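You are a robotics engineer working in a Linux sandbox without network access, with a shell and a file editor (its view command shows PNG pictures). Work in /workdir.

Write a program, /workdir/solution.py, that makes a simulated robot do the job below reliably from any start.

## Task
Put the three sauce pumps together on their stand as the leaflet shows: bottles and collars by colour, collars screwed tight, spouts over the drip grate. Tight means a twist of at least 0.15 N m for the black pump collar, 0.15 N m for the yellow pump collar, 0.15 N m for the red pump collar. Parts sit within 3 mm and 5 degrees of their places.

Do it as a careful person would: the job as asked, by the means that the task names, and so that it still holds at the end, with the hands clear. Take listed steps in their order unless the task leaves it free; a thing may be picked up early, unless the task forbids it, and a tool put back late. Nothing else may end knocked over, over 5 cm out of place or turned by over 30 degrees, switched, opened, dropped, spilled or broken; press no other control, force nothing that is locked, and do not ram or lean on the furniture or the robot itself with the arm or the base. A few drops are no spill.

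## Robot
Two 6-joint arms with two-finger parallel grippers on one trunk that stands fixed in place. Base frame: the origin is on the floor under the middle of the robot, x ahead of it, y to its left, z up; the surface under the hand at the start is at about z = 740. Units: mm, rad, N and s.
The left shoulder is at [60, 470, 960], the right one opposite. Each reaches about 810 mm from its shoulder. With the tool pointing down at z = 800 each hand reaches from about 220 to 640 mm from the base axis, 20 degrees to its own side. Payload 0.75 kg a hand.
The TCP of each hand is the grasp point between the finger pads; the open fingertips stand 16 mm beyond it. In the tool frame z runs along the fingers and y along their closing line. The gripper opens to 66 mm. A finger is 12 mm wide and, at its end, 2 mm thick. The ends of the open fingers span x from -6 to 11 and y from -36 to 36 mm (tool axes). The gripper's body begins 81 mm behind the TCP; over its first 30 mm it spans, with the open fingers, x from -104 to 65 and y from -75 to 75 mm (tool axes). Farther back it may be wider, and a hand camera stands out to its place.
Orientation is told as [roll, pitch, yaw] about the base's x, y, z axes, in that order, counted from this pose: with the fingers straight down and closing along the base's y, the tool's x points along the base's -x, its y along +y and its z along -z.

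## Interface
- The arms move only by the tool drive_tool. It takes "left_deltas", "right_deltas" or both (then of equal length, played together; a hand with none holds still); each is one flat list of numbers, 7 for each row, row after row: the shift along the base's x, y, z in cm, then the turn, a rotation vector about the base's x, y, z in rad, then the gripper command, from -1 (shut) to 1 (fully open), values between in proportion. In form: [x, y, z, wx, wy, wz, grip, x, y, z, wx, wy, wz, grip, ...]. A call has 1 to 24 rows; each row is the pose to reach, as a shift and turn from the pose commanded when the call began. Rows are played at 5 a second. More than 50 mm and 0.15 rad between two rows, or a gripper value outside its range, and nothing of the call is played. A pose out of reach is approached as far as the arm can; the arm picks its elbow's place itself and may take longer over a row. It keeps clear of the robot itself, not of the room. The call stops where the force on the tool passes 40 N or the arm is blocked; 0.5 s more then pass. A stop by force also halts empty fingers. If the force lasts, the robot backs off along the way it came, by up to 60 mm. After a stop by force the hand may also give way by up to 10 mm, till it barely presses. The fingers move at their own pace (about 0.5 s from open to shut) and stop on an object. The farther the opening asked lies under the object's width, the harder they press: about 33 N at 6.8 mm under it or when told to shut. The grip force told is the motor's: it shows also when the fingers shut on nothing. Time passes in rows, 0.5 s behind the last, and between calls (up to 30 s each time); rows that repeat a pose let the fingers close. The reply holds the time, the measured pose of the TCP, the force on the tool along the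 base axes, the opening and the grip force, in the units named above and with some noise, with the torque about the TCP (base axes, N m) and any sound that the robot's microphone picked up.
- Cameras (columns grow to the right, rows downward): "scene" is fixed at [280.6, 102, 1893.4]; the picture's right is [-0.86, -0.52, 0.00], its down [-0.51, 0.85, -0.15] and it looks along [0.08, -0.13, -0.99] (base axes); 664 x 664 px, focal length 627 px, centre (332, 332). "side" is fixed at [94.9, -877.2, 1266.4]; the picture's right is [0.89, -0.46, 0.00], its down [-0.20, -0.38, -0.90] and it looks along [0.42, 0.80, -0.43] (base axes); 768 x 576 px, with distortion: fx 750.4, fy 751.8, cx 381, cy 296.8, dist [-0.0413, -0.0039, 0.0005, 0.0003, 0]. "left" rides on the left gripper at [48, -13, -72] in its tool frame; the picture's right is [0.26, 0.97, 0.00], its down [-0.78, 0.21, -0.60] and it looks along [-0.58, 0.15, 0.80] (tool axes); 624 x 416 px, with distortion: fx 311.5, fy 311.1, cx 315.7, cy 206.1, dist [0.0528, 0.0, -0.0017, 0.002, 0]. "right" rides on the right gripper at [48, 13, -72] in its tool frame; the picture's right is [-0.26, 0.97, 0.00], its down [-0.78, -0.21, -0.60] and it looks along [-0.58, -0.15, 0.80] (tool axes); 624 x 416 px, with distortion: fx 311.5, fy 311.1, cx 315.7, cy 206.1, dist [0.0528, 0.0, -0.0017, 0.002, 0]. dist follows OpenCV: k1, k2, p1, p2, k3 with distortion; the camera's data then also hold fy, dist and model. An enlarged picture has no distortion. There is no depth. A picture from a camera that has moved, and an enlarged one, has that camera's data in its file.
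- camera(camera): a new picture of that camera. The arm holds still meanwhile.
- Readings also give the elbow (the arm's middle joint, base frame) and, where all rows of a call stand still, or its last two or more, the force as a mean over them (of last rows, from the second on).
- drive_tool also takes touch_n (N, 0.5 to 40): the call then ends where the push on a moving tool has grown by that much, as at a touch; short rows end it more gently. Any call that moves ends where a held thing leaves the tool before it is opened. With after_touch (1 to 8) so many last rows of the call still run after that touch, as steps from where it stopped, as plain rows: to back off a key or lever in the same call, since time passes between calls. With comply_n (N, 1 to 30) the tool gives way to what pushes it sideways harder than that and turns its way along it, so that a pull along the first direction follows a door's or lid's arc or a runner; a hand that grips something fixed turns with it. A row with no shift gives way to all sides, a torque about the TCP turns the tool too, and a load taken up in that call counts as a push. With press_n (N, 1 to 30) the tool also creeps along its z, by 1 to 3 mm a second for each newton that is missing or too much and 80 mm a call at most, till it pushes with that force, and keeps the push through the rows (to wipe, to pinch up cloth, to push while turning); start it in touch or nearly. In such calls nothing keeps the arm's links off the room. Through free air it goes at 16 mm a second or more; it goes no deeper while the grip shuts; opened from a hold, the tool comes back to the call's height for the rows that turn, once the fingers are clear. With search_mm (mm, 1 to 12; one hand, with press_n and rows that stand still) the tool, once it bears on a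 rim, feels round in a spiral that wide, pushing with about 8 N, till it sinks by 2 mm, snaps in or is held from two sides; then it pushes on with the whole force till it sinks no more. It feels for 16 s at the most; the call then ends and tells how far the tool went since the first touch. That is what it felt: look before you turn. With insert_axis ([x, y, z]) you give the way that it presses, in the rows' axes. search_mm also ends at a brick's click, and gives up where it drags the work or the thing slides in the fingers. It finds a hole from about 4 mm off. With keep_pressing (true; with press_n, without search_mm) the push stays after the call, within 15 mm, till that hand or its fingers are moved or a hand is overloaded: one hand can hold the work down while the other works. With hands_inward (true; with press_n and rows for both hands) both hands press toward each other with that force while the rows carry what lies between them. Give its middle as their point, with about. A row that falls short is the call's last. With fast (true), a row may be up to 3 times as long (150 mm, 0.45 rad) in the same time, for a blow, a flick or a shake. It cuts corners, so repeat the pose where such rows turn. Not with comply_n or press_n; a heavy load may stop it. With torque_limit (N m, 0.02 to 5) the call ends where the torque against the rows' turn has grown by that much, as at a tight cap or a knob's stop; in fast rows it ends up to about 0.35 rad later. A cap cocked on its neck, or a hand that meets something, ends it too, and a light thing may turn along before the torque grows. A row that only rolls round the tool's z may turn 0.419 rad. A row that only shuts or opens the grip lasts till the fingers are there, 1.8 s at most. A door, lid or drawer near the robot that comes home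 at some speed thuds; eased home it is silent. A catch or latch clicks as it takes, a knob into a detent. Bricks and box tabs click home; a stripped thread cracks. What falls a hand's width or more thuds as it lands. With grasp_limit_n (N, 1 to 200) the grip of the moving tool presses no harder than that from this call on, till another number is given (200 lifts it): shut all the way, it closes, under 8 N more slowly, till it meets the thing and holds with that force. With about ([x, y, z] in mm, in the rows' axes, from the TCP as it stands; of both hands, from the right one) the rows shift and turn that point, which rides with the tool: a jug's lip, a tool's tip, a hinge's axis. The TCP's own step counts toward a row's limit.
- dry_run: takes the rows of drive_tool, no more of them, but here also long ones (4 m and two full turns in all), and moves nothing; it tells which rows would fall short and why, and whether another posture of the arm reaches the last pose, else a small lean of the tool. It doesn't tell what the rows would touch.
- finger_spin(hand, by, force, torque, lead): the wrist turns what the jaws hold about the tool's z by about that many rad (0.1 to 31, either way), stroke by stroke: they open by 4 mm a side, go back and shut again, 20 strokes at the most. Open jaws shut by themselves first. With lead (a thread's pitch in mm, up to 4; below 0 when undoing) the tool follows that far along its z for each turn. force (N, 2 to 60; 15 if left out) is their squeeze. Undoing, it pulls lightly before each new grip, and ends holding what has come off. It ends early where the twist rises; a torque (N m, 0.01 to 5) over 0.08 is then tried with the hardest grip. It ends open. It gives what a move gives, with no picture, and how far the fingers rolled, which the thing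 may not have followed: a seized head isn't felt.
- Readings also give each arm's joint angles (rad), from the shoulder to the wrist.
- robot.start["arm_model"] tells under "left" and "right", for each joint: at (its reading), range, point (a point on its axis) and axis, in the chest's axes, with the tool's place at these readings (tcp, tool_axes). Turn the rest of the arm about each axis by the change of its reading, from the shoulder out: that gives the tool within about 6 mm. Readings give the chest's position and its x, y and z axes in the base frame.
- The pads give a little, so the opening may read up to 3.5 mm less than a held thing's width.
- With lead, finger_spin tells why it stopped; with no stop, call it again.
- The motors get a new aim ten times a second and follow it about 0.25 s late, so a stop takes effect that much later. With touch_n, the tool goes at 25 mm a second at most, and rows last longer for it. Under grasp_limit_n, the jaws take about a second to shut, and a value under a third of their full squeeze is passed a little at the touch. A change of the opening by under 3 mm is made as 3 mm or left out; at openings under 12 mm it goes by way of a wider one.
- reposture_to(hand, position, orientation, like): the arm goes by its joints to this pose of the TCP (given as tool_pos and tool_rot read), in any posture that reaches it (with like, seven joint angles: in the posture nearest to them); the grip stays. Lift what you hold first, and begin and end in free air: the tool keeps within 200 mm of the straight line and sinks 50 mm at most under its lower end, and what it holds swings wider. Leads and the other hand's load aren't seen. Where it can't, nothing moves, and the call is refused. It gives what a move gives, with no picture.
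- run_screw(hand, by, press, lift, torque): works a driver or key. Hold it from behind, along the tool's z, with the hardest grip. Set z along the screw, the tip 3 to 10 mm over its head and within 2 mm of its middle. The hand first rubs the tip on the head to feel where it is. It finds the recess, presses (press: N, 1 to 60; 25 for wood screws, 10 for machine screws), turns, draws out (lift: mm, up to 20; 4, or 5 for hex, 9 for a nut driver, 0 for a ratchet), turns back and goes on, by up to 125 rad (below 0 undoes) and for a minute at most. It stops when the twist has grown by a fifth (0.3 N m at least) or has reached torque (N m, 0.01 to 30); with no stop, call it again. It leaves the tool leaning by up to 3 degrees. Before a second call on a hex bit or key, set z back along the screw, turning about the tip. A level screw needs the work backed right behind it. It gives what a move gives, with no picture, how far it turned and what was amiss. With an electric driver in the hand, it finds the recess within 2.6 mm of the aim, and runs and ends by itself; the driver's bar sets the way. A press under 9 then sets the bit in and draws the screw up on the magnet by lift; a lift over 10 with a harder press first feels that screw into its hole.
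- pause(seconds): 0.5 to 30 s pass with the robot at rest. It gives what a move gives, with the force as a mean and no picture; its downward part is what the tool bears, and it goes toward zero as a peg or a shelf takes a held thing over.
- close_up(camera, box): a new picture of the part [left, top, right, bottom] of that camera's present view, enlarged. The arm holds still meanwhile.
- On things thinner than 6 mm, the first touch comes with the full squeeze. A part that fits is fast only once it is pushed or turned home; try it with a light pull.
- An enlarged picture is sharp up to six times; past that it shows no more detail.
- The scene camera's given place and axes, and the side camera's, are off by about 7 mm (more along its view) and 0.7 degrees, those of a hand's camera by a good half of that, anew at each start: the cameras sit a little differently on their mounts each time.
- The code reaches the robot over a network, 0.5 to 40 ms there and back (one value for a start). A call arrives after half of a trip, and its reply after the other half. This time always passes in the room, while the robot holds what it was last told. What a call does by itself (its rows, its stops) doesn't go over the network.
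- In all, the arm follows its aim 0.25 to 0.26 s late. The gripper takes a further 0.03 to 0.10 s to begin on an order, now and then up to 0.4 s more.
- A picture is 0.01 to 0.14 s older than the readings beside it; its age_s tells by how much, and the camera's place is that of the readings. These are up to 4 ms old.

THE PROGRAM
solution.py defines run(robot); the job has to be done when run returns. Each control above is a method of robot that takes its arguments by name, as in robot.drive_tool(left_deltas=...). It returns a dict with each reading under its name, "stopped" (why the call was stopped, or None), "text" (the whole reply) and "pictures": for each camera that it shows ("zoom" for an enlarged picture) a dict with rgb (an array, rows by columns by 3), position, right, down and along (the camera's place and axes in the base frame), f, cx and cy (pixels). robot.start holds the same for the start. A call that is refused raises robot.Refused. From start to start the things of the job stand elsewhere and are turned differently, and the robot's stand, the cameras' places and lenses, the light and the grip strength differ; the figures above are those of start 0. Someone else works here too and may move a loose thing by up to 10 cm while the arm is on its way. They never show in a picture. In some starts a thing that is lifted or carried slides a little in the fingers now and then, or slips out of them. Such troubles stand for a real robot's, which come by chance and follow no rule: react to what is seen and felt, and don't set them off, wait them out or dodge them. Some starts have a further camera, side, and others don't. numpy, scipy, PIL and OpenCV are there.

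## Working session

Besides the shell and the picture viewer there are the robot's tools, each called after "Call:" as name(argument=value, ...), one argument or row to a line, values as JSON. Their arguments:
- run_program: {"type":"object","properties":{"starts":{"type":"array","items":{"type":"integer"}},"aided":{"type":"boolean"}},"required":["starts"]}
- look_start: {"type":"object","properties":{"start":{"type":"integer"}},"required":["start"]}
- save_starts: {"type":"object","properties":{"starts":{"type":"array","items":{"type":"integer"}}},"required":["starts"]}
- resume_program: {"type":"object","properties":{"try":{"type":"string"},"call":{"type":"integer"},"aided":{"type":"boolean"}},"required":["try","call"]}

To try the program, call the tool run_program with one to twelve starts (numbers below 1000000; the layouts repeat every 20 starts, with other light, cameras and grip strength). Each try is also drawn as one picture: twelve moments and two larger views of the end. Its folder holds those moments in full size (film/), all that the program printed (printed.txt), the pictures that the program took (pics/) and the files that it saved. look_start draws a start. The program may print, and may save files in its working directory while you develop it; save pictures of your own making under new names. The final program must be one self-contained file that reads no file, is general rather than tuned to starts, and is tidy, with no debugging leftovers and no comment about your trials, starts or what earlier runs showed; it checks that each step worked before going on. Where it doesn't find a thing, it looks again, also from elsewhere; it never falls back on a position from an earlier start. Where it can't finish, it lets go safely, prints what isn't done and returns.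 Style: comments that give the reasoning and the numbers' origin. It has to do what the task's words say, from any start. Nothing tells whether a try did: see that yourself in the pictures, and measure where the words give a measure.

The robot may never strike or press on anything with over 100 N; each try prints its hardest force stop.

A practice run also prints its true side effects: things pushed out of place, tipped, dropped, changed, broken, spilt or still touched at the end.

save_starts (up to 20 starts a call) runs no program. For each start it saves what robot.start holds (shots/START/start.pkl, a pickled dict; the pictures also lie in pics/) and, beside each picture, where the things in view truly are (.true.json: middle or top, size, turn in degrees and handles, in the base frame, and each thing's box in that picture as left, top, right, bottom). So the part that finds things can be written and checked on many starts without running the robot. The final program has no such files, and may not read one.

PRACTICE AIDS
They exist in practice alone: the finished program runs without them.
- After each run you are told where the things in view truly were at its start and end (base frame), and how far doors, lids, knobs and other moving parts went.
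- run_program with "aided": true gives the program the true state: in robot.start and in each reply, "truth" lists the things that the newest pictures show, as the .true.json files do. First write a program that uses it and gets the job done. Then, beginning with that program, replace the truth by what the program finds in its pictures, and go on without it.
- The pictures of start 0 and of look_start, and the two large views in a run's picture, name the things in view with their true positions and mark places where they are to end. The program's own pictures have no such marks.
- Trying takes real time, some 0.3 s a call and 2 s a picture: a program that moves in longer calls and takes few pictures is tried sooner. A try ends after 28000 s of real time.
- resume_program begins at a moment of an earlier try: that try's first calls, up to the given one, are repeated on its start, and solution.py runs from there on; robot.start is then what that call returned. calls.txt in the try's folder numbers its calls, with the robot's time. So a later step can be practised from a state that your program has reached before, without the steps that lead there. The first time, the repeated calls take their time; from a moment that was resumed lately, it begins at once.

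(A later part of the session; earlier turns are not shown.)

```bash
cd /workdir; sed -n 240,275p src/f_world.py; sed -n 1,20p src/d_arm.py; cat src/g_planning.py | sed -n 1,140p
```

```text
        the thing, and at rest; and how well it fits there."""
        spread = freedom([3, 3, 0.01], 0.001)
        there = self.rested(thing, fit(thing.shape, T, [self.view], spread, self.shapes(thing)), self.view.eye)
        return apply(there, thing.shape.middle) - apply(T, thing.shape.middle), self.judged(self.view, thing, there)

    def survey(self, pictures, but=()):
        """Check that each thing is where it was, and seek those that are not."""
        views = [from_above(pictures, EVERYWHERE[0] - 30, EVERYWHERE[1] + 30, scale) for scale in (2.0, 1.0)]
        self.view = views[0]
        loose = [thing for thing in (self.rack, self.board, *self.parts) if not thing.fitted and thing not in but]
        for thing in loose:
            if thing.T is not None and thing.score and self.judged(views[0], thing, thing.guesses[0]) < 0.7 * thing.score:
                thing.lose()
        for thing in self.things:
            thing.T, thing.lost = None if thing.lost else thing.T, False
        self.follow_stand(views)
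        self.seek(views, loose)
        self.view.known, self.view.covered = [], []

    def follow_stand(self, views):
        """What is fitted goes along with it."""
        stand, riders = self.stand, {part: part.T for part in self.parts if part.fitted}
        T = None if stand.T is None else self.refined(views[0], stand, stand.T)
        if T is None or self.judged(views[0], stand, T) < 0.25:
            for thing in (stand, *riders):
                thing.T = None
            self.seek(views, [stand])
            T = stand.T
        # Seen between the bottles, its place is less sure than it was; 2 mm count as no change.
        stand.T = self.stood if T is None or (riders and norm(gap(self.stood, T) * [1, 1, 1, 0, 0, 130]) < 2) else T
        for part, before in riders.items():
            part.T = stand.T @ inverse(self.stood) @ before
        self.stood = stand.T
        if T is None:
            raise Trouble("the stand is not in sight")


# ---------------------------------------------------------------------------
# Moving an arm
# ---------------------------------------------------------------------------

OPEN, EMPTY = 66.0, 0.6  # the widest opening, and the most that fingers shut on nothing read
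TRACE = []


class Arm:
    """One arm. Poses given to it and told by it are true ones: the calibration supplies the
    offsets between the motors' readings and the links, and the place of the hand's camera.
    What error is left is put down to the shoulder's place, and corrected at each close look."""

    def __init__(self, robot, hand):
        self.robot, self.hand = robot, hand
        self.base = self.base_at_stand = SHOULDER[hand]
        self.offsets = np.zeros(6)
        self.read(robot.start)


# ---------------------------------------------------------------------------
# Choosing grasps, viewpoints and ways that keep clear of everything
# ---------------------------------------------------------------------------

APPROACH = 45.0  # the straight way in to a grasp and out of it

# Ways to look at a point: the distance as a multiple of the best one, the angle from the vertical, the
# bearing and the camera's roll. The point is put 0.3 rad above the picture's middle, clear of the fingers.
VIEWS = np.array([(far, lean, rz(bearing) @ ry(-lean) @ -Z, pose(R=rz(bearing) @ ry(-lean) @ frame(-Z, -Y) @ rz(roll) @ rx(-0.3)))
                  for far, lean, bearing, roll
                  in itertools.product((1, 1.25, 1.6, 2.1), np.arange(0.1, 1.4, 0.16), np.arange(0, 6.2, 0.26), (-0.7, 0, 0.7))],
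                 [("far", float), ("lean", float), ("sight", float, 3), ("camera", float, (4, 4))])


@dataclasses.dataclass
class Plan:
    arm: Arm
    thing: Thing
    entry: np.ndarray   # the tool's pose in the thing's frame as the fingers go in,
    grasp: np.ndarray   # and once they have closed
    width: float
    opening: float      # on the way in
    target: np.ndarray  # the thing's pose at the end
    cost: float


def sample(costs, count):
    """The indices of so many of the finite costs: most of the cheapest, and ever fewer of the dearer."""
    order = np.argsort(costs)[:np.isfinite(costs).sum()]
    return order if len(order) <= count else order[np.unique(np.int_(np.linspace(0, 1, count) ** 2 * (len(order) - 1)))]


class Planner:
    def __init__(self, world, arms):
        self.world, self.arms = world, arms
        self.mishaps = 0  # in the present step,
        self.detours = 0  # and how often a part has been laid down anew in it

    def whim(self, *features):
        """After mishaps, a smooth random cost over the options, so that the next try goes otherwise."""
        setbacks = self.mishaps + max(self.detours - 1, 0)
        chance, features = np.random.default_rng([self.mishaps, setbacks]), np.concatenate(features, -1)
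        return 0.2 * min(setbacks, 4) * (1 + np.sin(features @ chance.normal(0, 2, features.shape[-1]) + chance.uniform(0, 2 * np.pi)))

    def other(self, arm):
        return next(a for a in self.arms.values() if a is not arm)

    def obstacles(self, *but):
        return [*self.world.shapes(*but), (TRUNK, np.eye(4))]

    def hand_fits(self, arm, tool, opening, obstacles, care=1.0):
        """With full care the fingers come no nearer than 1 mm, and the rest of the arm, which nothing
        watches, no nearer than 8 mm. With half of it the fingers may graze."""
        forearm, near = links(arm.base, posture(arm.base, tool))[0], 3 * care - 2
        return (clearance(fingers(tool, opening), obstacles, near) >= near
                and clearance([(PALM, tool), (ARM_TUBE, forearm)], obstacles, 8 * care) >= 8 * care)

    def effort(self, arm, tools, widths, obstacles, lift=APPROACH, care=1.0):
        """What it costs to have the hand about these widths at these poses: strain, tilt, and a closing
        line that is not level. It is infinite where the hand does not fit, or the arm could not draw back and lift."""
        q = posture(arm.base, tools)
        cost = (strain(q, 0.16 * care - 0.04) + 0.5 * np.arccos(np.clip(-tools[..., 2, 2], -1, 1)) ** 2 + 3 * np.abs(tools[..., 2, 1])
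                + self.whim(tools[..., :3, 2], tools[..., :3, 1] / 2))
        good = np.isfinite(cost)
        for others in backed(tools, APPROACH), shifted(tools, Z * lift):
            p = posture(arm.base, others[good])
            good[good] = workable(p, 0.16 * care - 0.08) & (np.abs(p - q[good]).max(-1) < 1.3 - 0.4 * care)
        good[good] = may_fit(tools[good], np.broadcast_to(widths, good.shape)[good] + 4.5, obstacles, 3 * care - 2)
        return np.where(good, cost, np.inf)

    def opening_for(self, arm, thing, T, tool, grasp, width, spread, care):
        """The widest opening at which the hand gets in to a thing that lies at T; None if there is none,
        or if the closing fingers, or the thing as they turn it, would meet something else."""
        around, own = self.obstacles(thing), [(thing.kind.body, T)]
        lying = clearance([(thing.shape, T)], around, 0)
        if self.hand_fits(arm, tool, width, around, care) and clearance([(thing.shape, tool @ inverse(grasp))], around, 0) > lying - 2:
            for spare in 10, 7, 1.5 + 3 * care:
                opening = min(spread + 2 * spare, OPEN)
                if all(self.hand_fits(arm, backed(tool, back), opening, around + own, care) for back in (0, 12, 28, APPROACH)):
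                    return opening
        return None

    def room_at(self, arm, thing, target, grasp, width, care):
        """Whether the hand can set the thing down there, open and draw back."""
        around, tool = self.obstacles(thing), target @ grasp
        return all(self.hand_fits(arm, T, min(width + (4.5 if thing.kind in LONG else 8), OPEN), around, care)
                   for T in (tool, backed(tool, 20), backed(tool, APPROACH), shifted(tool, Z * APPROACH)))

    def ways_in(self, kind, T, daring):
        """Grasps of a thing that lies at T: the tool's poses on the way in, and in the thing's frame once the
        fingers have closed, the width then and the spread before, and the costs. Daring adds the odd grips,
        and draws random variants: pointed between the steps, up to 3 mm off the middle of the pads, and up
        to 60 degrees askew, so that the closing fingers (14 mm wide) turn the thing."""
        grasps, widths, costs = kind.grasps(daring)
        if not daring:
            return T @ grasps, grasps, widths, widths, costs
        chance = np.random.default_rng([self.mishaps, self.detours])
        some = chance.integers(len(grasps), size=min(60 * len(grasps), 60000))
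        lean, aside, twist = chance.uniform(-1, 1, (3, len(some))) * [[0.09], [3], [rad(60)]]
        twist *= chance.random(len(some)) < 0.6
        grasps = backed(grasps[some], -12)
        grasps[:, :3, :3] = grasps[:, :3, :3] @ Rotation.from_rotvec(np.outer(lean, Y)).as_matrix()
        grasps = shifted(grasps, grasps[:, :3, 0] * aside[:, None])
        tools = T @ grasps
        tools[:, :3, :3] = Rotation.from_rotvec(np.outer(twist, Z)).as_matrix() @ tools[:, :3, :3]
        spreads = (widths[some] + 14 * np.abs(np.sin(twist))) / np.cos(twist)
        costs = np.where(spreads < OPEN - 8, costs[some] + 2 * np.abs(twist) + np.abs(aside) / 6, np.inf)
        return backed(tools, 12), backed(grasps, 12), widths[some], spreads, costs

    def plan(self, thing, targets, lift=APPROACH, extra=0.0, start=None, daring=False, care=1.0):
        """The cheapest way to take a thing and bring it to one of these poses from lift above; extra
        is a cost for each of them. None if there is no way."""
        start, around = thing.T if start is None else start, self.obstacles(thing)
        tools, grasps, widths, spreads, own = self.ways_in(thing.kind, start, daring)
        options, extra = [], np.broadcast_to(extra, len(targets))
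        targets, extra = targets[np.isfinite(extra)], extra[np.isfinite(extra)]
        for arm in self.arms.values():
            picks = self.effort(arm, tools, spreads, around, care=care) + own + self.whim(grasps[:, :3, 3] / 30)
            chosen = sample(picks, 150000 // (len(targets) + 1))
            costs = picks[chosen, None] + self.effort(arm, targets @ grasps[chosen, None], widths[chosen, None], around, lift) + extra
            options += [(row[k], arm, g, k) for g, row in zip(chosen, costs) for k in np.argsort(row)[:6] if row[k] < np.inf]
        openings, best, checks = {}, None, 0
        for cost, arm, g, k in sorted(options, key=lambda option: option[0]):
            if (best and cost > best.cost) or checks > (150 if best else 600):
                break
            if (arm, g) not in openings:
                openings[arm, g] = self.opening_for(arm, thing, start, tools[g], grasps[g], widths[g], spreads[g], care)
                checks += 1
            if (opening := openings[arm, g]) is None:
                continue
            cost += 0.12 * (min(spreads[g] + 20, OPEN) - opening)
            if not best or cost < best.cost:
                checks += 1
                if self.room_at(arm, thing, targets[k], grasps[g], widths[g], 1.0):
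                    best = Plan(arm, thing, inverse(start) @ tools[g], grasps[g], widths[g], opening, targets[k], cost)
        return best

    def best_target(self, arm, targets, lift, extra=0.0):
```

```bash
cd /workdir; cat src/b_things.py; sed -n 1,40p src/a_geometry.py; cat dev/ed.py dev/strip.py dev/lg.sh
```

```text
# ---------------------------------------------------------------------------
# The things of the job, with the sizes measured in enlarged pictures of them.
# Each has its origin under its middle, and z up as it stands when fitted.
# ---------------------------------------------------------------------------

ROUND = [rz(a) @ Y for a in np.arange(36) * np.pi / 18]  # closing lines across something round


class Kind:
    """symmetry is how often the shape repeats in a turn about z (0: it is round).
    A rest is a direction of the thing that may point up as it lies about; odd rests are rarer.
    The first rests, flat in number, are those on the bare table.
    A grip is a point, the closing lines through it, the width there, how far the fingertips
    go beyond the point, and a cost. Odd grips only serve to lay a thing down better.
    seat is the height of the fitted thing over the table, mouth how far above that it meets
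    the opening that it goes into, and entry how deep it must be in before it is let go.
    The landmark is the part of the shape whose edges are trusted in a close look, the token a
    part that the thing it goes into cannot be mistaken for, and the body what fingers meet."""

    def __init__(self, name, shape, symmetry, rests, odd_rests=(), grips=(), odd_grips=(), flat=1, seat=0.0, mouth=0.0, entry=0.0,
                 landmark=None, token=None, body=None):
        self.name, self.shape, self.symmetry, self.rests, self.odd_rests = name, shape, symmetry, rests, odd_rests
        self.landmark, self.token, self.body = landmark or shape, token or shape, body or shape
        self.grips, self.odd_grips = grips, odd_grips
        self.flat, self.seat, self.mouth, self.entry = flat, seat, mouth, entry

    @functools.cache
    def grasps(self, odd=False):
        """The tool's poses in the thing's frame, pointed in steps of 10 degrees about each closing
        line, and for each of them the width and the cost. Those are left out in which the
        hand would meet another part of the thing first."""
        poses, numbers, own = [], [], [(self.body, np.eye(4))]
        for point, lines, width, depth, cost in [*self.grips, *self.odd_grips * odd]:
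            for a in np.arange(36) * np.pi / 18:
                for y in lines:
                    R = frame(y, Z if abs(y[2]) < 0.9 else Y)[:, [1, 2, 0]] @ ry(a)
                    T = pose(point + R @ (Z * depth - TIP), R)
                    if self.symmetry or lines is not ROUND or y is lines[0]:  # else it is the same all round
                        free = clearance(gripper(T, width + 1), own, 0, -np.inf) >= 0
                    if free:
                        poses.append(T)
                        numbers.append((width, cost))
        return np.array(poses), *np.transpose(numbers)

    def turns(self, free=False):
        """The turns about z that leave it as it is; if free, any."""
        count = 18 if free or not self.symmetry else self.symmetry
        turns = np.array([pose(R=rz(2 * np.pi * k / count)) for k in range(count)])
        if self.shape.ribbed:  # a spring may also go in end for end
            return np.vstack([turns, turns @ pose(2 * self.shape.middle, rx(np.pi))])
        return turns


def by_rim(radius, z, thickness, depth, cost):
    """Grips all round a disc, with the fingers on its two faces."""
    return [(line * radius + Z * z, [Z, -Z], thickness, depth, cost) for line in ROUND[::2]]


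def leaning(*degrees):
    return [ry(rad(d)) @ Z for d in degrees]


POCKETS = {"black": (-85, 28.5), "yellow": (0, 28.5), "red": (85, 28.5)}  # as on the leaflet and the labels
PLATE, BLOCK_TOP, GUTTER_Y, NECK_TOP = 6.0, 34.0, -43.5, 108.0
PITCH, THREAD = 3.0, 6.0  # a collar laid on its neck goes down 6 mm in two turns

# The plate and the gutter's frame are bright metal, whose highlights shift their edges.
_block = slab(PLATE, BLOCK_TOP, (128, 37), 5, (0, 28.5))
_pockets = [ring(BLOCK_TOP, 4.7, (28, 28), at) for at in POCKETS.values()]
_frame = [block((-114.5, 114.5), (GUTTER_Y + 19 * s, GUTTER_Y + 21.5 * s), (PLATE, 10)) for s in (1, -1)]
_frame += [block((112 * s, 114.5 * s), (GUTTER_Y - 19, GUTTER_Y + 19), (PLATE, 10)) for s in (1, -1)]
_walls = [block((-128, 128), ys, (PLATE, BLOCK_TOP)) for ys in ((-8.5, 0.5), (56.5, 65.5))]
_walls += [block(xs, (0, 57), (PLATE, BLOCK_TOP)) for xs in ((-128, -113), (-57, -28), (28, 57), (113, 128))]
_plate = block((-130, 130), (-67, 67), (0, PLATE))
STAND = Kind("stand", Shape([_plate, _block, *_frame], _pockets), 1, [Z],
             grips=[((x, y, z), [X, -X], 29, 4, (z - 24) / 10 + abs(y - 28.5) / 50)
                    for x in (-42.5, 42.5) for y in (17, 28.5, 40) for z in (24, 28)],
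             landmark=Shape([_block], _pockets), body=Shape([_plate, *_walls, *_frame]))

# The gutter's long edges fit anywhere along its length; only its ends tell where it is.
_gutter = functools.partial(Shape, [np.vstack([ring(0, 2, (110.1, 17.1)), slab(1, 16, (111, 18), 3), ring(17, 2, (110.1, 17.1))])],
                            [ring(17, 1.5, (108.4, 15.4))], blur=0.4)
GUTTER = Kind("gutter", _gutter(), 2, [Z], [Y],
              [((0, 0, 13), [Y, -Y], 36, 3.5, 0)],
              [((x, 0, z), lines, width, 2.5, 0.5 + abs(x) / 50) for x in (-35, 0, 35)
               for z, lines, width in ((13, [Y, -Y], 36), (4, [Y, -Y], 36), (8.5, [Z, -Z], 17))],
              seat=PLATE, mouth=4, entry=3.5, landmark=_gutter(sides=0.3), token=_gutter(sides=0))

_knob, _holes = slab(3, 21, (12, 4), 1.2), [ring(3, 6, at=(28 * k, 0)) for k in (-3, -2, -1, 1, 2, 3)]
GRATE = Kind("grate", Shape([slab(0, 3, (107, 14), 3), _knob], _holes), 2, [Z], [(0, 0.87, -0.5), (0, 0.42, 0.9)],
             [((0, 0, 13), [Y, -Y], 10, 5, 0)], [((0, 0, 14), [X, -X], 24, 3, 0.5)],
             seat=PLATE + 12, mouth=5, entry=3, token=Shape([_knob], _holes))

BOTTLE = Kind("bottle", Shape(
    [np.vstack([ring(0, 6.5, (25, 25)), slab(2.5, 81.5, (27.5, 27.5), 8), ring(84.5, 8, (22, 22))]),
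     lathe((82, 14.5), (102, 14.5))], [ring(102, 10.75)]), 4, [Z, X],
    [rz(a) @ up for up in leaning(10) for a in np.arange(8) * np.pi / 4] + leaning(84, 96),
    [((0, 0, 68), [X, Y, -X, -Y], 55, 6, 0), ((0, 0, 94), ROUND, 29, 5, 0.6)],
    [((0, 0, z), [X, Y, -X, -Y], 55, 4, 0.5) for z in (30, 50, 74)], flat=2, seat=PLATE, mouth=28, entry=12)

_flange, _bore = lathe((90, 13.5), (93, 13.5)), [ring(93, 6.65)]
FLANGE = Shape([_flange], _bore)
BARREL = Kind("barrel", Shape([lathe((0, 4), (50, 4)), lathe((50, 4), (56, 10), (90, 10)), _flange], _bore),
              0, leaning(86, 0, 55, 120), leaning(25, 40, 70, 103, 135, 150, 180),
              [((0, 0, z), ROUND, 20, 4.5, (76 - z) / 30) for z in (66, 71, 76)] + [((0, 0, 91.5), ROUND, 27, 7, 0.5)],
              [((0, 0, z), ROUND, 8, 2, 0.5 + (42 - z) / 40) for z in (15, 30, 42)] + [((0, 0, z), ROUND, 20, 1.5, 0.5) for z in (61, 72)]
              + by_rim(12.5, 91.5, 3, 1.3, 2),
              seat=NECK_TOP - 90, mouth=90, entry=55)

SPRING = Kind("spring", Shape([lathe((0, 4.5), (0.5, 5.5), (1.5, 6), (20.5, 6), (21.5, 5.5), (22, 4.5))], ribbed=True), 0, [Z, X],
              leaning(45), [((0, 0, z), ROUND, 12, depth, cost) for z in (5.5, 16.5) for depth, cost in ((3.5, 0), (1, 0.4))],
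              [((0, 0, 11), [Z, -Z], 22, 2, 0.5), ((0, 0, 11), ROUND, 12, 1, 0.3)], flat=2, seat=NECK_TOP + 3 - 33, mouth=33, entry=5,
              landmark=Shape([lathe((0, 5.4), (0.6, 6), (21.4, 6), (22, 5.4))], [ring(0, 4.7), ring(22, 4.7)], blur=0.3))

COLLAR = Kind("collar", Shape([lathe((0, 18.6), (17, 18.6)), lathe((17, 9.7), (24, 9.7))],
                              [ring(24, 6.5), ring(0, 15)]), 0, [Z], [X, -Z, *leaning(15)],
              [((0, 0, 10), ROUND, 37.2, 5, 0)], [((0, 0, 21), ROUND, 19.4, 2, 0.5)], seat=NECK_TOP + 3 - 14, mouth=14, entry=7)

# The spout points along -y, as it does on the stand.
_stem, _cap = lathe((0, 4.8), (1.2, 6), (45.3, 6)), lathe((45.3, 11.8), (46.5, 13), (58.8, 13), (60, 11.8))
_spout = [rod((0, -10, 52.3), (0, -62, 52.3), 3.4), rod((0, -62, 52.3), (0, -69.4, 43.4), 3.4)]
CAP, SPOUT = Shape([_cap], blur=0.25), Shape(_spout, blur=0.25)
HEAD = Kind("head", Shape([_stem, _cap, *_spout], blur=0.25), 1, [(1, 0.15, 0.15), (-1, 0.15, 0.15), Z],
            [d for d in itertools.product((-1, 0, 1), repeat=3) if any(d)],
            [((0, 0, 53), [rz(rad(a)) @ x for a in (0, -15, 15, -30, 30) for x in (X, -X)], 26, 5, 0)]
            + [((0, 0, z), ROUND, 12, 3.5, 0.3 + (34 - z) / 30) for z in (22, 26, 30, 34)]
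            + [((0, y, 52.3), [rx(np.pi / 2) @ line for line in ROUND], 6.8, 3, 0.9) for y in (-28, -42)],
            by_rim(10, 52.6, 14.7, 2.5, 0.7),
            flat=2, seat=SPRING.seat + 22, mouth=21, entry=6)

LONG = GUTTER, GRATE

BOARD = Kind("board", Shape([slab(0, 8, (160, 135), 14.5)]), 2, [Z])

_rails = ((90, 15, 38, 4.3), (20, 15, 30, 6.4), (-109, 12.5, 12, 6.4))  # x, half width, top, holes' radius
RACK = Kind("rack", Shape(
    [slab(0, 8, (160, 135), 14.5)] + [block((x - w, x + w), (-115, 115), (8, top)) for x, w, top, _ in _rails],
    [ring(top, r, at=(x, y)) for x, _, top, r in _rails for y in (-85, 0, 85)]), 1, [Z])

# An A3 sheet that leans back at 60 degrees on a prop; the origin is the middle of its foot.
LEAFLET = Kind("leaflet", Shape([np.vstack([block((0, 220), (-220, 220), [0]), block([149], (-220, 220), [257])])]), 1, [Z])
import contextlib
import dataclasses
import functools
import itertools

import cv2
import numpy as np
from scipy.optimize import least_squares
from scipy.spatial import ConvexHull
from scipy.spatial.transform import Rotation

cv2.setNumThreads(1)

# ---------------------------------------------------------------------------
# Poses are 4 x 4 matrices in the base frame; lengths in mm, angles in rad.
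# ---------------------------------------------------------------------------

X, Y, Z = np.eye(3)
DOWN = np.diag([-1.0, 1.0, -1.0])  # the tool's axes at orientation [0, 0, 0]
TABLE = 740.0                      # height of the table top, from the robot's description
rad = np.radians
norm = np.linalg.norm


class Trouble(Exception):
    """A step did not work; the message says what was seen or felt."""


class NoWay(Trouble):
    """An arm has not been moved, because no way was clear."""


def unit(v):
    v = np.asarray(v, float)
    return v / np.maximum(norm(v, axis=-1, keepdims=True), 1e-12)


def rotation(vector):
    return cv2.Rodrigues(np.asarray(vector, float))[0]

def sub(f,a,b):
    f='/workdir/src/'+f; s=open(f).read(); assert s.count(a)==1,(f,s.count(a),a); open(f,'w').write(s.replace(a,b))
def between(f,a,b,new):
    "replace from the start of a up to (not including) b"
    f='/workdir/src/'+f; s=open(f).read(); assert s.count(a)==1,(f,s.count(a),a); i=s.index(a); j=s.index(b,i+1) if b else len(s); open(f,'w').write(s[:i]+new+s[j:])
import glob,re
s=''.join(open(f).read() for f in sorted(glob.glob('/workdir/src/*.py')))
s=re.sub(r'def (note|show|checkpoint)\(.*\):\n    pass\n\n\n','',s)
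s=re.sub(r'(?m)^ *(note\(|show\(|checkpoint\(|TRACE).*\n','',s)
print(s,end='')
#!/bin/bash
# dev/lg.sh RUN from to [width] : compact log between two call numbers
awk -v a=$2 -v b=$3 '{n=substr($1,2)+0; if ($1 ~ /^\[/) keep=(n>=a && n<=b); if (keep) print}' /workdir/runs/$1/log.txt | grep -v -e '  register' -e '  locate' -e '  base' -e '  both' -e '  resync' -e '  miss' -e '  seated' | sed -e 's/ t[0-9]* c[0-9]*\]/]/' -e 's/  */ /g' | cut -c1-${4:-150}
```

```bash
cd /workdir; cat src/c_vision.py | sed -n 1,300p
```

```text
# ---------------------------------------------------------------------------
# Pictures, and fitting shapes to their edges
# ---------------------------------------------------------------------------

BINS = 8  # edges are told apart by their direction, in steps of 22.5 degrees
PROBES = np.array([[0.3, 0.6, 0.85, 1.35], [0.2, 0.3, 0.5, -1.0]])  # sizes of a coil's outline, and what stripes count there

# By brightness, green over red and blue over green, each 1 for the table. The bounds lie
# between the values that the things show in light and in shade.
TINTS = {"yellow": lambda r, gr, bg: (bg < 0.38) & (gr > 0.62),
         "red": lambda r, gr, bg: gr < 0.47,
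         "black": lambda r, gr, bg: (r < 0.42) & (gr > 0.83) & (bg > 0.75),
         "dull": lambda r, gr, bg: (r < 0.85) & (gr > 0.83) & (bg > 0.75),  # black that mirrors the lamp
         "wood": lambda r, gr, bg: (gr > 0.6) & (gr < 0.87) & (bg > 0.45) & (bg < 0.9),
         "grey": lambda r, gr, bg: (r > 0.3) & (gr > 0.87) & (bg > 0.82),
         "any": lambda r, gr, bg: r > 0}


class Picture:
    """A picture without distortion, and the pose of its camera (x right, y down, z along)."""

    def __init__(self, rgb, focal, centre, T, blockers=()):
        self.rgb, self.focal, self.centre, self.T = rgb, focal, np.asarray(centre, float), T
        self.size = np.array(rgb.shape[1::-1])
        self.blockers = list(blockers)  # shapes and poses of the grippers when it was taken
        self.known = []                 # shapes and poses whose own edges are accounted for,
        self.covered = []               # and those that account for all edges within them
        self.white = None               # the table's colour as this camera shows it
        self.stripes = {}               # by scale, where it shows fine stripes

    @classmethod
    def of(cls, shot, T, blockers=()):
        # The robot counts from the corner of the first pixel, the arrays from its middle.
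        return cls(np.ascontiguousarray(shot["rgb"], np.uint8), shot["f"], [shot["cx"] - 0.5, shot["cy"] - 0.5], T, blockers)

    @property
    def eye(self):
        return self.T[:3, 3]

    def pixels(self, points):
        p = (np.asarray(points) - self.eye) @ self.T[:3, :3]
        return p[..., :2] / np.maximum(p[..., 2:], 1e-3) * self.focal + self.centre

    def rays(self, pixels):
        d = (np.asarray(pixels, float) - self.centre) / self.focal
        return np.concatenate([d, np.ones_like(d[..., :1])], -1) @ self.T[:3, :3].T

    def on_plane(self, pixels, point, normal=Z):
        d = self.rays(pixels)
        return self.eye + d * ((point - self.eye) @ normal / (d @ normal))[..., None]

    def scale(self, point):
        """Pixels per mm at that point."""
        return self.focal / max((point - self.eye) @ self.T[:3, 2], 1.0)

    def inside(self, pixels, border=0):
        return np.all((pixels >= border) & (pixels <= self.size - 1 - border), -1)

    def box(self, point=None, half=None):
        """The box for an enlargement about a point. Past six times it would show nothing more."""
        if point is None:
            return [0, 0, *self.size.tolist()]
        reach = np.clip(half * self.scale(point) / self.size[1], 1 / 12, 1 / 2) * self.size
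        middle = np.clip(self.pixels(point) + 0.5, reach, self.size - reach)
        return np.r_[middle - reach, middle + reach].tolist()

    def around(self, point, half):
        """The part that shows half (mm) to all sides of a point."""
        corners = self.pixels(point + half * unit(block((-1, 0, 1), (-1, 0, 1), (-1, 0, 1))) @ self.T[:3, :3].T)
        low = np.clip(corners.min(0), 0, self.size - 16).astype(int)
        high = np.clip(corners.max(0), low + 16, self.size).astype(int)
        part = Picture(self.rgb[low[1]:high[1], low[0]:high[0]], self.focal, self.centre - low, self.T, self.blockers)
        part.known, part.covered, part.white = self.known, self.covered, self.white
        return part

    def tinted(self, tint, pixels):
        """Whether these pixels have that tint, judged by their ratios to the table's colour."""
        at = np.clip(pixels + 0.5, 0, self.size - 1).astype(int)
        r, g, b = np.moveaxis((self.soft[at[..., 1], at[..., 0]] + 4) / self.white, -1, 0)
        return TINTS[tint](r, g / r, b / g)

    def soft(self):
        return cv2.GaussianBlur(self.rgb.astype(np.float32), (0, 0), 1.0)

    def edges(self):
        """Strength (in units of the grain) and direction of the steepest change of colour.
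        The logarithm makes edges in shadow count as much as those in the light, and taking
        off the surroundings' mean leaves out soft shadows and the wood's figure."""
        level = np.log(self.soft + 25)
        gx, gy = cv2.Sobel(level, -1, 1, 0, scale=1 / 8), cv2.Sobel(level, -1, 0, 1, scale=1 / 8)
        xx, yy, xy = (cv2.transform(a * b, np.full((1, 3), 1 / 3)) for a, b in ((gx, gx), (gy, gy), (gx, gy)))
        strength = np.sqrt((xx + yy) / 2 + np.hypot((xx - yy) / 2, xy))
        grain = 1.4 * np.percentile(strength[::3, ::3], 25) + 0.001
        strength = np.maximum(strength - 0.7 * cv2.GaussianBlur(strength, (0, 0), 2.5), 0) / grain
        return strength, np.arctan2(2 * xy, xx - yy) / 2

    def nearest(self):
        """For each direction, how many quarter pixels it is to the next such edge."""
        strength, turn = self.edges
        parts = [np.int16(np.minimum(strength, 200) * 100 * f(turn)) for f in (np.cos, np.sin)]
        thin = cv2.Canny(*parts, 130, 260, L2gradient=True) > 0
        for shape, T in self.known:
            middle = apply(T, shape.middle)
            if self.inside(self.pixels(middle), -shape.radius * self.scale(middle)):
                points, normals = self.outline(shape, T, count=int(25 * shape.radius))
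                wide = 1.3 * self.scale(middle)
                u, v = np.clip(self.pixels(points)[:, None, None] + 0.5 + normals[:, None, None] * np.arange(-wide, wide, 0.7)[:, None]
                               + normals[:, None, None, ::-1] * [1, -1] * np.linspace(-wide, wide, 5)[:, None, None],
                               0, self.size - 1).astype(int).T
                along = np.abs(np.cos(turn[v, u]) * normals[:, 0] + np.sin(turn[v, u]) * normals[:, 1]) > 0.9
                thin[v[along], u[along]] = False
        cover = np.zeros(thin.shape, np.uint8)
        for shape, T in self.covered:
            for hull in shape.hulls:
                rim = cv2.convexHull(np.int32(self.pixels(apply(T, hull.points)) + 0.5))
                cv2.polylines(cv2.fillConvexPoly(cover, rim, 1), [rim], True, 1, int(2 * self.scale(T[:3, 3])) + 1)
        thin &= cover == 0
        lower = np.floor(turn * (BINS / np.pi)).astype(np.int8) % BINS
        return np.array([cv2.convertScaleAbs(cv2.distanceTransform(
            np.uint8(~(thin & ((lower == k) | (lower == (k - 1) % BINS)))), cv2.DIST_L2, 3), alpha=4) for k in range(BINS)])

    def striped(self, point):
        """From 0 to 1, where there are stripes as fine as a coil's at that distance: closing them
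        over and opening them up, both by the coil's pitch of 3 mm, give different pictures."""
        pitch = int(3 * self.scale(point)) | 1
        if pitch not in self.stripes:
            level = cv2.GaussianBlur(np.log(self.rgb.astype(np.float32) + 25), (0, 0), max(pitch / 20, 0.6))
            disc = cv2.getStructuringElement(cv2.MORPH_ELLIPSE, (pitch, pitch))
            depth = (cv2.morphologyEx(level, cv2.MORPH_CLOSE, disc) - cv2.morphologyEx(level, cv2.MORPH_OPEN, disc)).mean(2)
            grain = np.median(depth[::3, ::3])
            self.stripes[pitch] = cv2.GaussianBlur(np.clip((depth - 1.5 * grain) / (0.06 + grain), 0, 1), (0, 0), pitch / 5)
        return self.stripes[pitch]

    def at(self, layer, points):
        u, v = np.moveaxis(np.clip(self.pixels(points) + 0.5, 0, self.size - 1).astype(int), -1, 0)
        return layer[v, u]

    def visible(self, shape, T, others, count):
        """Those of so many edge points (base frame) that show, and the edges' normals in the picture."""
        points, along = shape.outline(apply(inverse(T), self.eye), count)
        points, along = apply(T, points), along @ T[:3, :3].T
        seen = self.inside(self.pixels(points), 3)
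        seen[seen] = ~hidden(points[seen], self.eye, [*self.blockers, *others])
        points, along = points[seen], along[seen]
        return points, unit(self.pixels(points + 0.1 * along) - self.pixels(points))[:, ::-1] * [1, -1]

    def outline(self, shape, T, others=(), count=240):
        """The same, with more points where little of the shape shows."""
        points, normals = self.visible(shape, T, others, count)
        if 0 < len(points) < 0.35 * count:
            return self.visible(shape, T, others, int(count * min(0.45 * count / len(points), 5)))
        return points, normals

    def move(self, M):
        """Correct the pose of the camera, and so of the fingers beside it."""
        self.T, self.blockers = M @ self.T, [(shape, M @ T) for shape, T in self.blockers]

    def agreement(self, shape, T, others=()):
        """The share of the visible outline that lies on edges, beyond what would by chance;
        for a coil, how much more striped it is within than around."""
        points, normals = self.outline(shape, T, others, 300)
        middle = apply(T, shape.middle)
        if len(points) < 50:
            return 0.0
        if shape.ribbed:
            return self.at(self.striped(middle), middle + (points - middle) * PROBES[0, :, None, None]).mean(1) @ PROBES[1]
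        scale = self.scale(middle)
        aside = np.array([0, -3.5, -2, 2, 3.5])[:, None, None] * max(scale, 2)
        at = np.clip(self.pixels(points) + aside * normals + 0.5, 0, self.size - 1).astype(int)
        near = self.nearest[direction_bins(normals), at[..., 1], at[..., 0]] / 4
        on = np.exp(-0.5 * (near / np.hypot(1.1, 0.3 * scale)) ** 2).mean(1)
        return on[0] - 0.6 * on[1:].mean()

    def evidence(self, shape, T, others=()):
        """The agreement, weighted so that of two poses the one that explains more edges wins."""
        length = len(self.visible(shape, T, others, 300)[0]) / 300 * shape.showing(apply(inverse(T), self.eye))[-1]
        return self.agreement(shape, T, others) * min(length / shape.radius / (5 if shape.ribbed else 9), 1.5) ** 0.4

    def offsets(self, pixels, normals, reach):
        """How far along each normal the most telling edge within reach lies, and how clear it is."""
        steps = np.arange(-np.ceil(reach) - 2, np.ceil(reach) + 3)
        at = (pixels[:, None] + normals[:, None] * steps[:, None]).astype(np.float32)
        sideways = (normals[:, None, ::-1] * [1.5, -1.5]).astype(np.float32)
        colours = sum(cv2.remap(self.soft, at + k * sideways, None, cv2.INTER_LINEAR, borderMode=cv2.BORDER_REPLICATE)
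                      for k in (-1, 0, 1))
        change = norm(colours[:, 2:] - colours[:, :-2], axis=-1)
        strength, turn = (cv2.remap(layer, at[:, 2:-2], None, cv2.INTER_NEAREST) for layer in self.edges)
        agree = np.abs(np.cos(turn) * normals[:, :1] + np.sin(turn) * normals[:, 1:]) > 0.88
        tops = (change[:, 1:-1] >= change[:, 2:]) & (change[:, 1:-1] > change[:, :-2]) & agree & (strength > 0.7)
        clear = tops * strength / (strength + 1.5)
        exact = steps[2:-2] + peak(change[:, :-2], change[:, 1:-1], change[:, 2:])
        best = np.arange(len(pixels)), (clear * np.exp(-2 * np.minimum((exact / reach) ** 2, 20))).argmax(1)
        return np.where(clear[best] > 0, exact[best], 0), clear[best]


def hidden(points, eye, others):
    """Which points these shapes hide from the eye, with a margin for their own uncertainty."""
    sight, behind = unit(points - eye), np.zeros(len(points), bool)
    for shape, T in others:
        near = ~behind & (norm(np.cross(sight, apply(T, shape.middle) - eye), axis=1) < shape.radius)
        if near.any():
            back = inverse(T)
            behind[near] = shape.hides(apply(back, eye), apply(back, points[near] - 2 * sight[near]), 0.5)
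    return behind


def peak(before, at, after):
    """Where a parabola through three neighbouring values has its top."""
    return 0.5 * (before - after) / np.minimum(before - 2 * at + after, -1e-9)


def told_pose(shot):
    """The camera's pose as the robot tells it."""
    u, _, vt = np.linalg.svd(np.column_stack([shot["right"], shot["down"], shot["along"]]))
    return pose(shot["position"], u @ vt)


def freedom(shift, turn, axes=np.eye(3)):
    """The spread of a pose: so many mm along, and so many rad about, each of these axes."""
    spread = np.zeros((6, 6))
    spread[:3, :3], spread[3:, 3:] = axes * shift, axes * turn
    return spread


def looseness(kind, T, shift, swing, most=0.2):
    """The spread of a thing's pose: so many mm of shift, and about each of its axes a turn that
    moves its far corners by swing (mm). A round thing's turn about its own axis does not show."""
    spread = freedom(shift, 0)
    spread[3:, 3:] = T[:3, :3] * np.minimum(swing / kind.shape.levers, most) * [1, 1, bool(kind.symmetry)]
    return spread


def stepped(shape, T, step):
    """T shifted, and turned about the shape's middle."""
    middle, R = apply(T, shape.middle), rotation(step[3:])
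    return pose(middle + step[:3] + R @ (T[:3, 3] - middle), R @ T[:3, :3])


def direction_bins(normals):
    return np.round(np.arctan2(normals[:, 1], normals[:, 0]) * (BINS / np.pi)).astype(int) % BINS


def search(shape, T, pictures, spread, others=()):
    """A swarm of poses about T closes in on the one whose outline lies best on the edges,
    while the distance at which an edge still counts shrinks. It is given in units of the spread."""
    chance = np.random.default_rng(1)
    middle = apply(T, shape.middle)
    width = max(norm(spread[:3], axis=1).max(), 0.6 * (norm(T[:3, :3].T @ spread[3:], axis=1) * shape.levers).max())
    swarm, lead = chance.normal(size=(700, 6)), np.zeros(6)
    swarm[0] = 0
    for generation, slack in enumerate(np.geomspace(max(width / 3, 0.8), 0.5, 9)):
        if generation % 3 == 0:
            best = stepped(shape, T, spread @ lead)
            views = [(picture, *picture.outline(shape, best, others, 110)) for picture in pictures]
            unturn = T @ inverse(best)
        steps = swarm @ spread.T
        turns = Rotation.from_rotvec(steps[:, 3:]).as_matrix()
        total, counted = 0, 1e-9
        for picture, points, normals in views:
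            rim, middles = (apply(unturn, points) - middle) @ turns.transpose(0, 2, 1), middle + steps[:, None, :3]
            if shape.ribbed:
                total = total + sum(3 * weight * picture.at(picture.striped(middle), middles + size * rim[:, ::3]).sum(1)
                                    for size, weight in PROBES.T)
            else:
                at = np.clip(picture.pixels(middles + rim) + 0.5, 0, picture.size - 1).astype(int)
                worth = np.exp(-0.5 * (np.arange(256) / 4 / min(np.hypot(slack * picture.scale(middle), 0.8), 25)) ** 2)
                total = total + worth[picture.nearest[direction_bins(normals), at[..., 1], at[..., 0]]].sum(1)
            counted += len(points)
        leaders = swarm[np.argsort(0.004 * (swarm**2).sum(1) - total / counted)[:30]]
        lead = leaders[0]
        a, b, c = leaders[np.int_(30 * chance.random((3, 260)) ** 1.5)]
        swarm = np.vstack([leaders, a + 0.6 * (b - c) * chance.random((260, 1))
                           + chance.normal(size=(260, 6)) * chance.random((260, 1)) * 2 * slack / width])
    return lead


def polish(shape, origin, pictures, spread, others=(), reaches=(1.5, 1.0, 0.7, 0.5, 0.4), doubt=0.0, lead=np.zeros(6)):
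    """Least squares on the edges' exact places. Each picture but the first may be off sideways by
    about doubt (mm), and is moved to agree."""
    T, x = stepped(shape, origin, spread @ lead), np.r_[lead, np.zeros(2 * len(pictures))]
    for reach in reaches:
        middle = apply(T, shape.middle)
        normal, right = np.eye(len(x)), -x
        for k, picture in enumerate(pictures):
            points, normals = picture.outline(shape, T, others, 400)
            if len(points) < 12:
                continue
            scale = picture.scale(middle)
            pixels, window = picture.pixels(points), np.hypot(reach * scale, 1.5)
            offsets, clear = picture.offsets(pixels, normals, window)
            slope = np.column_stack([((picture.pixels(points + 0.01 * d) - pixels) * normals).sum(1) for d in np.eye(3)]) * 100
            J = np.zeros((len(points), len(x)))
            J[:, :6] = np.hstack([slope, np.cross(points - middle, slope)]) @ spread
            J[:, 6 + 2 * k:8 + 2 * k] = -doubt * (k > 0) * slope @ picture.T[:3, :2]
            close = 1 / (1 + (2 * offsets / window) ** 2) ** 2
```

```bash
cd /workdir; ls runs | tail -45 | tr '\n' ' '; grep -h "check head spout" runs/05[3-5]*/log.txt | cut -c1-260 | tail -12; ls runs/*/show/*spout.pkl | wc -l; dev/lg.sh 055_start121 450 640 200 | grep -v -e 'turn ' | head -40
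```

```text
051_start61 051_start62 051_start65 051_start67 051_start69 051_start73 051_start74 051_start75 051_start77 052_start82 052_start89 052_start90 052_start93 052_start96 052_start98 053_start100 053_start101 053_start103 053_start104 053_start105 053_start106 053_start107 053_start108 053_start111 053_start112 053_start114 053_start115 054_start120 054_start121 054_start124 054_start126 054_start127 054_start131 054_start132 054_start133 054_start134 054_start136 054_start138 054_start139 055_start121 055_start127 055_start131 055_start132 055_start138 055_start139 [625 t909 c138] check head spout 0.56 5.8 TRUE [([82.4, -0.9, 129.0], -6.0, 2)]
[647 t867 c111] check head spout 0.62 -39.1 TRUE [([104.9, 5.8, 128.0], 39.0, 5)]
[663 t892 c111] check head spout 0.62 0.3 TRUE [([86.0, -1.5, 128.0], 0.0, 4)]
[510 t725 c89] check head spout 0.61 80.3 TRUE [([54.9, 24.3, 129.0], -80.0, 2)]
[526 t750 c90] check head spout 0.59 -2.3 TRUE [([86.9, -1.6, 128.0], 2.0, 4)]
[544 t778 c91] check head spout 0.62 0.1 TRUE [([85.1, -2.3, 128.0], 0.0, 4)]
[562 t733 c97] check head spout 0.67 -13.2 TRUE [([90.8, -0.6, 129.0], 13.0, 1)]
[578 t757 c98] check head spout 0.54 -0.0 TRUE [([85.1, -1.8, 129.0], 1.0, 3)]
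[607 t833 c103] check head spout 0.62 -17.8 TRUE [([93.9, -0.6, 128.0], 18.0, 3)]
[625 t859 c103] check head spout 0.67 -0.6 TRUE [([86.0, -2.1, 128.0], 1.0, 3)]
[588 t934 c117] check head spout 0.57 -22.0 TRUE [([96.5, 1.7, 128.0], 22.0, 4)]
[602 t960 c118] check head spout 0.61 -0.7 TRUE [([86.0, -0.8, 128.0], 1.0, 4)]
162
[465] check collar 0.62 [ 1.03 0.21 5.8 3.13 -1.61 -119.32] TRUE []
[485] check collar 0.65 [ 0.95 0.3 2.76 3.06 -1.21 -119.32] TRUE []
[500] TROUBLE fit_part the fingers slipped off the collar ['fit_part', 'advance', 'screw', 'stroke', 'stroke']
[519] survey stand:0.67 rack:0.76 board:0.41 gutter:0.52 grate:0.72 black bottle:0.54 yellow bottle:0.52 black collar:0.79 yellow collar:0.78 barrel:0.63 barrel:0.61 head:0.49 head:0.46 head:0.32 spri
[523] check collar 0.61 [ 0.65 -0.8 2.11 0.58 -2.25 -119.36] TRUE []
[536] TROUBLE fit_part the fingers slipped off the collar ['fit_part', 'advance', 'screw', 'stroke', 'stroke']
[555] survey stand:0.67 rack:0.76 board:0.41 gutter:0.52 grate:0.72 black bottle:0.54 yellow bottle:0.52 black collar:0.79 yellow collar:0.78 barrel:0.63 barrel:0.61 head:0.49 head:0.46 head:0.32 spri
[559] TROUBLE fit_part the red bottle is not where it was ['fit_part', 'advance', 'screw', 'pictures_of']
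[576] survey stand:0.67 rack:0.76 board:0.41 gutter:0.52 grate:0.72 black bottle:0.54 yellow bottle:0.52 black collar:0.79 yellow collar:0.78 barrel:0.63 barrel:0.61 head:0.49 head:0.46 head:0.32 spri
[579] check collar 0.54 [ 0.35 -1.07 2.45 -0.05 -2.34 -119.37] TRUE []
[594] check collar 0.55 [ 0.13 -0.99 2.5 -0.42 -2.17 -119.38] TRUE []
[594] CHECKPOINT collar-red 594
[594] plans [('right', 1.55), ('right', 2.92), ('right', 1.8)]
[600] identify [0.35 0.35 0.35 0.34 0.34 0.34 0.33 0.28]
[600] look head right 2 0.35 [ 302.8 -245.54 753.51] [0.88 0.38 0.27] [ 0.52 -6.46 3.01 0.77 -0.17 -0.02]
[600] tie [-0.45 7.74 -1.02] 0.48 [ 0.51 -5.2 3.96]
[600] take head right cost 1.51 tool [ 290.6 -210.26 766.18] [-0.2 -0.15 -0.97] grasp [-9.68 1.71 33.98] 32.0 0.0
[602] recheck head 0.45 [-0.03 -0.63 -0.86 -0.33 0.12 -0.09]
[608] width 10.6 of 12.0
[611] observer 2.2684023235360686
[611] observer 3.0762216301004814
[611] CHECKPOINT above 611
[615] sight head to seat [ -0.96 -7.24 -33.62 0.17 -1.01 1.48] TRUE [([104.8, 13.8, 163.0], 38.0, 1)]
[621] sight head to seat [ 1.32 1.41 -28.19 1.38 0.15 -0.4 ] TRUE [([102.9, 3.8, 157.0], 40.0, 1)]
[625] down 19.0 [(-1.3, -1.4, 7.2, -3), (1.6, -2.2, 1.0, 0), (2.4, -1.0, 1.2, 1), (2.3, -1.0, 1.0, 3), (2.1, -0.8, 1.0, 5)]
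[628] sight head to seat [ -1.88 2.15 -21.98 -0.65 -0.02 -0.25] TRUE [([105.9, 3.8, 151.0], 40.0, 0)]
[628] depth -1.0
[635] rub 1.6 [-1.88 2.16 -0. ]
[638] sight head to seat [ 0.15 0.28 -4.23 0.8 0.15 0.06] TRUE [([103.9, 6.8, 134.0], 40.0, 0)]
[638] depth 16.8
[638] CHECKPOINT in 638
```

```bash
cd /workdir; dev/lg.sh 055_start121 440 596 120 | grep -v -e survey -e ' X ' ; awk -F'#' '{n=$2+0; if(n>=485&&n<=502)print}' runs/055_start121/trace.txt | cut -c1-200; grep -h "check collar" runs/055_start1{27,32,38,39}/log.txt | cut -c1-110
```

```text
[448] check collar 0.55 [ 0.69 -0.81 8.31 0.47 -2.09 -119.39] TRUE []
[458] turn False -1.31 0.06 [0.01] 37.1 False
[459] turn False -0.01 0.08 [0.01] 37.0 False
[460] turn False 1.29 0.01 [0.01] 37.0 False
[461] turn False 2.59 0.06 [0.01] 36.6 False
[465] check collar 0.62 [ 1.03 0.21 5.8 3.13 -1.61 -119.32] TRUE []
[477] turn False -1.3 0.04 [0.] 36.6 False
[478] turn False -0.01 0.06 [0.01] 36.5 False
[479] turn False 1.29 0.04 [0.01] 36.5 False
[480] turn False 2.59 0.07 [0.01] 36.5 False
[485] check collar 0.65 [ 0.95 0.3 2.76 3.06 -1.21 -119.32] TRUE []
[495] turn False -1.31 0.01 [0.01] 37.0 False
[496] turn False -0.25 -0.21 [0.] 37.1 True
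[497] turn True -0.18 0.24 [0.03] 37.1 False
[498] turn True -0.08 0.17 [0.03] 37.1 False
[499] turn True 0.03 0.13 [0.01] 36.3 False
[500] turn False 1.34 0.03 [0.] 0.0 True
[500] TROUBLE fit_part the fingers slipped off the collar ['fit_part', 'advance', 'screw', 'stroke', 'stroke']
[523] check collar 0.61 [ 0.65 -0.8 2.11 0.58 -2.25 -119.36] TRUE []
[531] turn False -2.43 -0.07 [0.] 36.3 True
[532] turn True -2.35 0.29 [0.03] 36.5 False
[533] turn True -2.25 0.3 [0.03] 37.0 False
[534] turn True -2.15 0.22 [0.02] 37.1 False
[535] turn True -2.04 0.16 [0.01] 37.0 False
[536] turn False -0.73 0.0 [0.] 1.9 True
[536] TROUBLE fit_part the fingers slipped off the collar ['fit_part', 'advance', 'screw', 'stroke', 'stroke']
[559] TROUBLE fit_part the red bottle is not where it was ['fit_part', 'advance', 'screw', 'pictures_of']
[579] check collar 0.54 [ 0.35 -1.07 2.45 -0.05 -2.34 -119.37] TRUE []
[589] turn False -2.43 -0.11 [0.] 36.6 True
[590] turn True -2.37 0.36 [0.04] 36.6 False
[594] check collar 0.55 [ 0.13 -0.99 2.5 -0.42 -2.17 -119.38] TRUE []
[594] CHECKPOINT collar-red 594
[594] plans [('right', 1.55), ('right', 2.92), ('right', 1.8)]
#485 t663.1 close_up {'camera': 'left'}   
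#486 t666.8 drive_tool {'left_deltas': 14} l:[476.4, 93.8, 875.6] F[11.8, -10.9, -2.6] w54.4  []
#487 t667.7 drive_tool {'left_deltas': 2} l:[472.7, 89.7, 876.9] F[-9.1, 9.8, 1.3] w54.4  []
#488 t668.4 drive_tool {'left_deltas': 1} l:[470.7, 90.0, 872.0] F[-15.4, 14.1, -0.5] w54.4  []
#489 t669.1 drive_tool {'left_deltas': 1} l:[470.8, 90.1, 869.6] F[-6.1, 6.1, 2.6] w54.4  []
#490 t669.8 drive_tool {'left_deltas': 1} l:[471.5, 89.6, 867.7] F[3.6, -1.6, 3.9] w54.4  []
#491 t670.5 drive_tool {'left_deltas': 1} l:[470.3, 90.7, 862.2] F[4.0, -4.9, 3.2] w54.4  []
#492 t671.2 drive_tool {'left_deltas': 1} l:[470.9, 90.1, 862.2] F[-2.1, 0.5, 3.3] w54.4  []
#493 t672.0 drive_tool {'left_deltas': 1} l:[470.8, 90.1, 860.4] F[2.7, -1.6, 3.7] w54.4  []
#494 t673.5 drive_tool {'left_deltas': 1, 'grasp_limit_n': 17} l:[471.3, 91.2, 858.2] F[5.5, -6.3, 6.1] w37.0  []
#495 t676.0 drive_tool {'left_deltas': 10, 'torque_limit': 0.15} l:[471.5, 91.2, 857.6] F[-5.3, 5.4, 1.7] w37.0  []
#496 t678.5 drive_tool {'left_deltas': 10, 'torque_limit': 0.15} l:[472.1, 90.6, 856.3] F[13.4, -11.7, 3.5] w37.1 stopped in row 10 (left hand): the torque grew by the amount asked; the commanded pose
#497 t679.6 drive_tool {'left_deltas': 3} l:[471.2, 91.4, 857.0] F[-8.1, 7.4, -3.1] w37.1  []
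#498 t680.7 drive_tool {'left_deltas': 3} l:[471.7, 91.4, 857.0] F[8.4, -6.8, 1.0] w37.1  []
#499 t682.4 drive_tool {'left_deltas': 3} l:[472.1, 92.1, 856.7] F[12.4, -11.3, 4.5] w36.3  []
#500 t686.9 drive_tool {'left_deltas': 10, 'torque_limit': 0.15} l:[483.1, 103.3, 861.4] F[11.0, -8.5, 2.7] w0.0 stopped in row 10 (left hand): the held thing left the tool; the commanded pose is now 
#501 t688.0 pause {'seconds': 0.5}   []
#502 t688.9 drive_tool {'left_deltas': 1, 'grasp_limit_n': 200} l:[482.3, 103.8, 861.0] F[-8.3, 8.2, -2.8] w14.1  []
[404 t544 c77] check collar 0.63 [  0.85  -0.58   8.04  -0.89  -1.51 -39.9 ] TRUE []
[418 t563 c77] check collar 0.67 [  1.22   0.46   6.08   0.93  -2.72 -39.86] TRUE []
[435 t587 c78] check collar 0.7 [  1.21   0.48   3.51   0.88  -2.49 -39.86] TRUE []
[450 t607 c78] check collar 0.62 [  0.23  -0.38   1.96  -0.73   1.85 -39.94] TRUE []
[445 t574 c84] check collar 0.55 [   0.49   -0.81    8.07    0.59   -2.   -139.25] TRUE []
[461 t594 c84] check collar 0.66 [   1.04   -0.03    5.88    3.82   -0.59 -139.17] TRUE []
[481 t620 c84] check collar 0.68 [   1.03    0.02    3.56    3.6    -0.4  -139.17] TRUE []
[498 t640 c84] check collar 0.64 [  -0.88   -0.18    1.47   -2.79    1.21 -139.05] TRUE []
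[490 t665 c89] check collar 0.58 [   0.5    -0.52    7.7     2.06   -1.69 -139.25] TRUE [([106.0, 102.0, 20.0]
[505 t687 c90] check collar 0.65 [   0.97    0.23    5.68    3.68   -0.72 -139.21] TRUE [([106.0, 102.0, 20.0]
[522 t711 c90] check collar 0.62 [   0.76    0.59    2.57    3.42   -0.43 -139.21] TRUE [([105.7, 101.1, 20.0]
[539 t733 c90] check collar 0.61 [  -0.86    0.27    1.49   -2.48    3.3  -139.06] TRUE [([105.7, 101.1, 20.0]
[436 t658 c79] check collar 0.65 [  0.72  -0.47   8.    -0.51  -2.18 -79.6 ] TRUE []
[451 t679 c79] check collar 0.69 [  0.77   0.57   5.43   2.21  -0.6  -79.58] TRUE []
[470 t704 c80] check collar 0.68 [  1.06   0.24   2.91   1.93  -1.48 -79.6 ] TRUE []
[484 t722 c80] check collar 0.66 [  0.49   0.32   0.32  -0.39   0.28 -79.58] TRUE []
```

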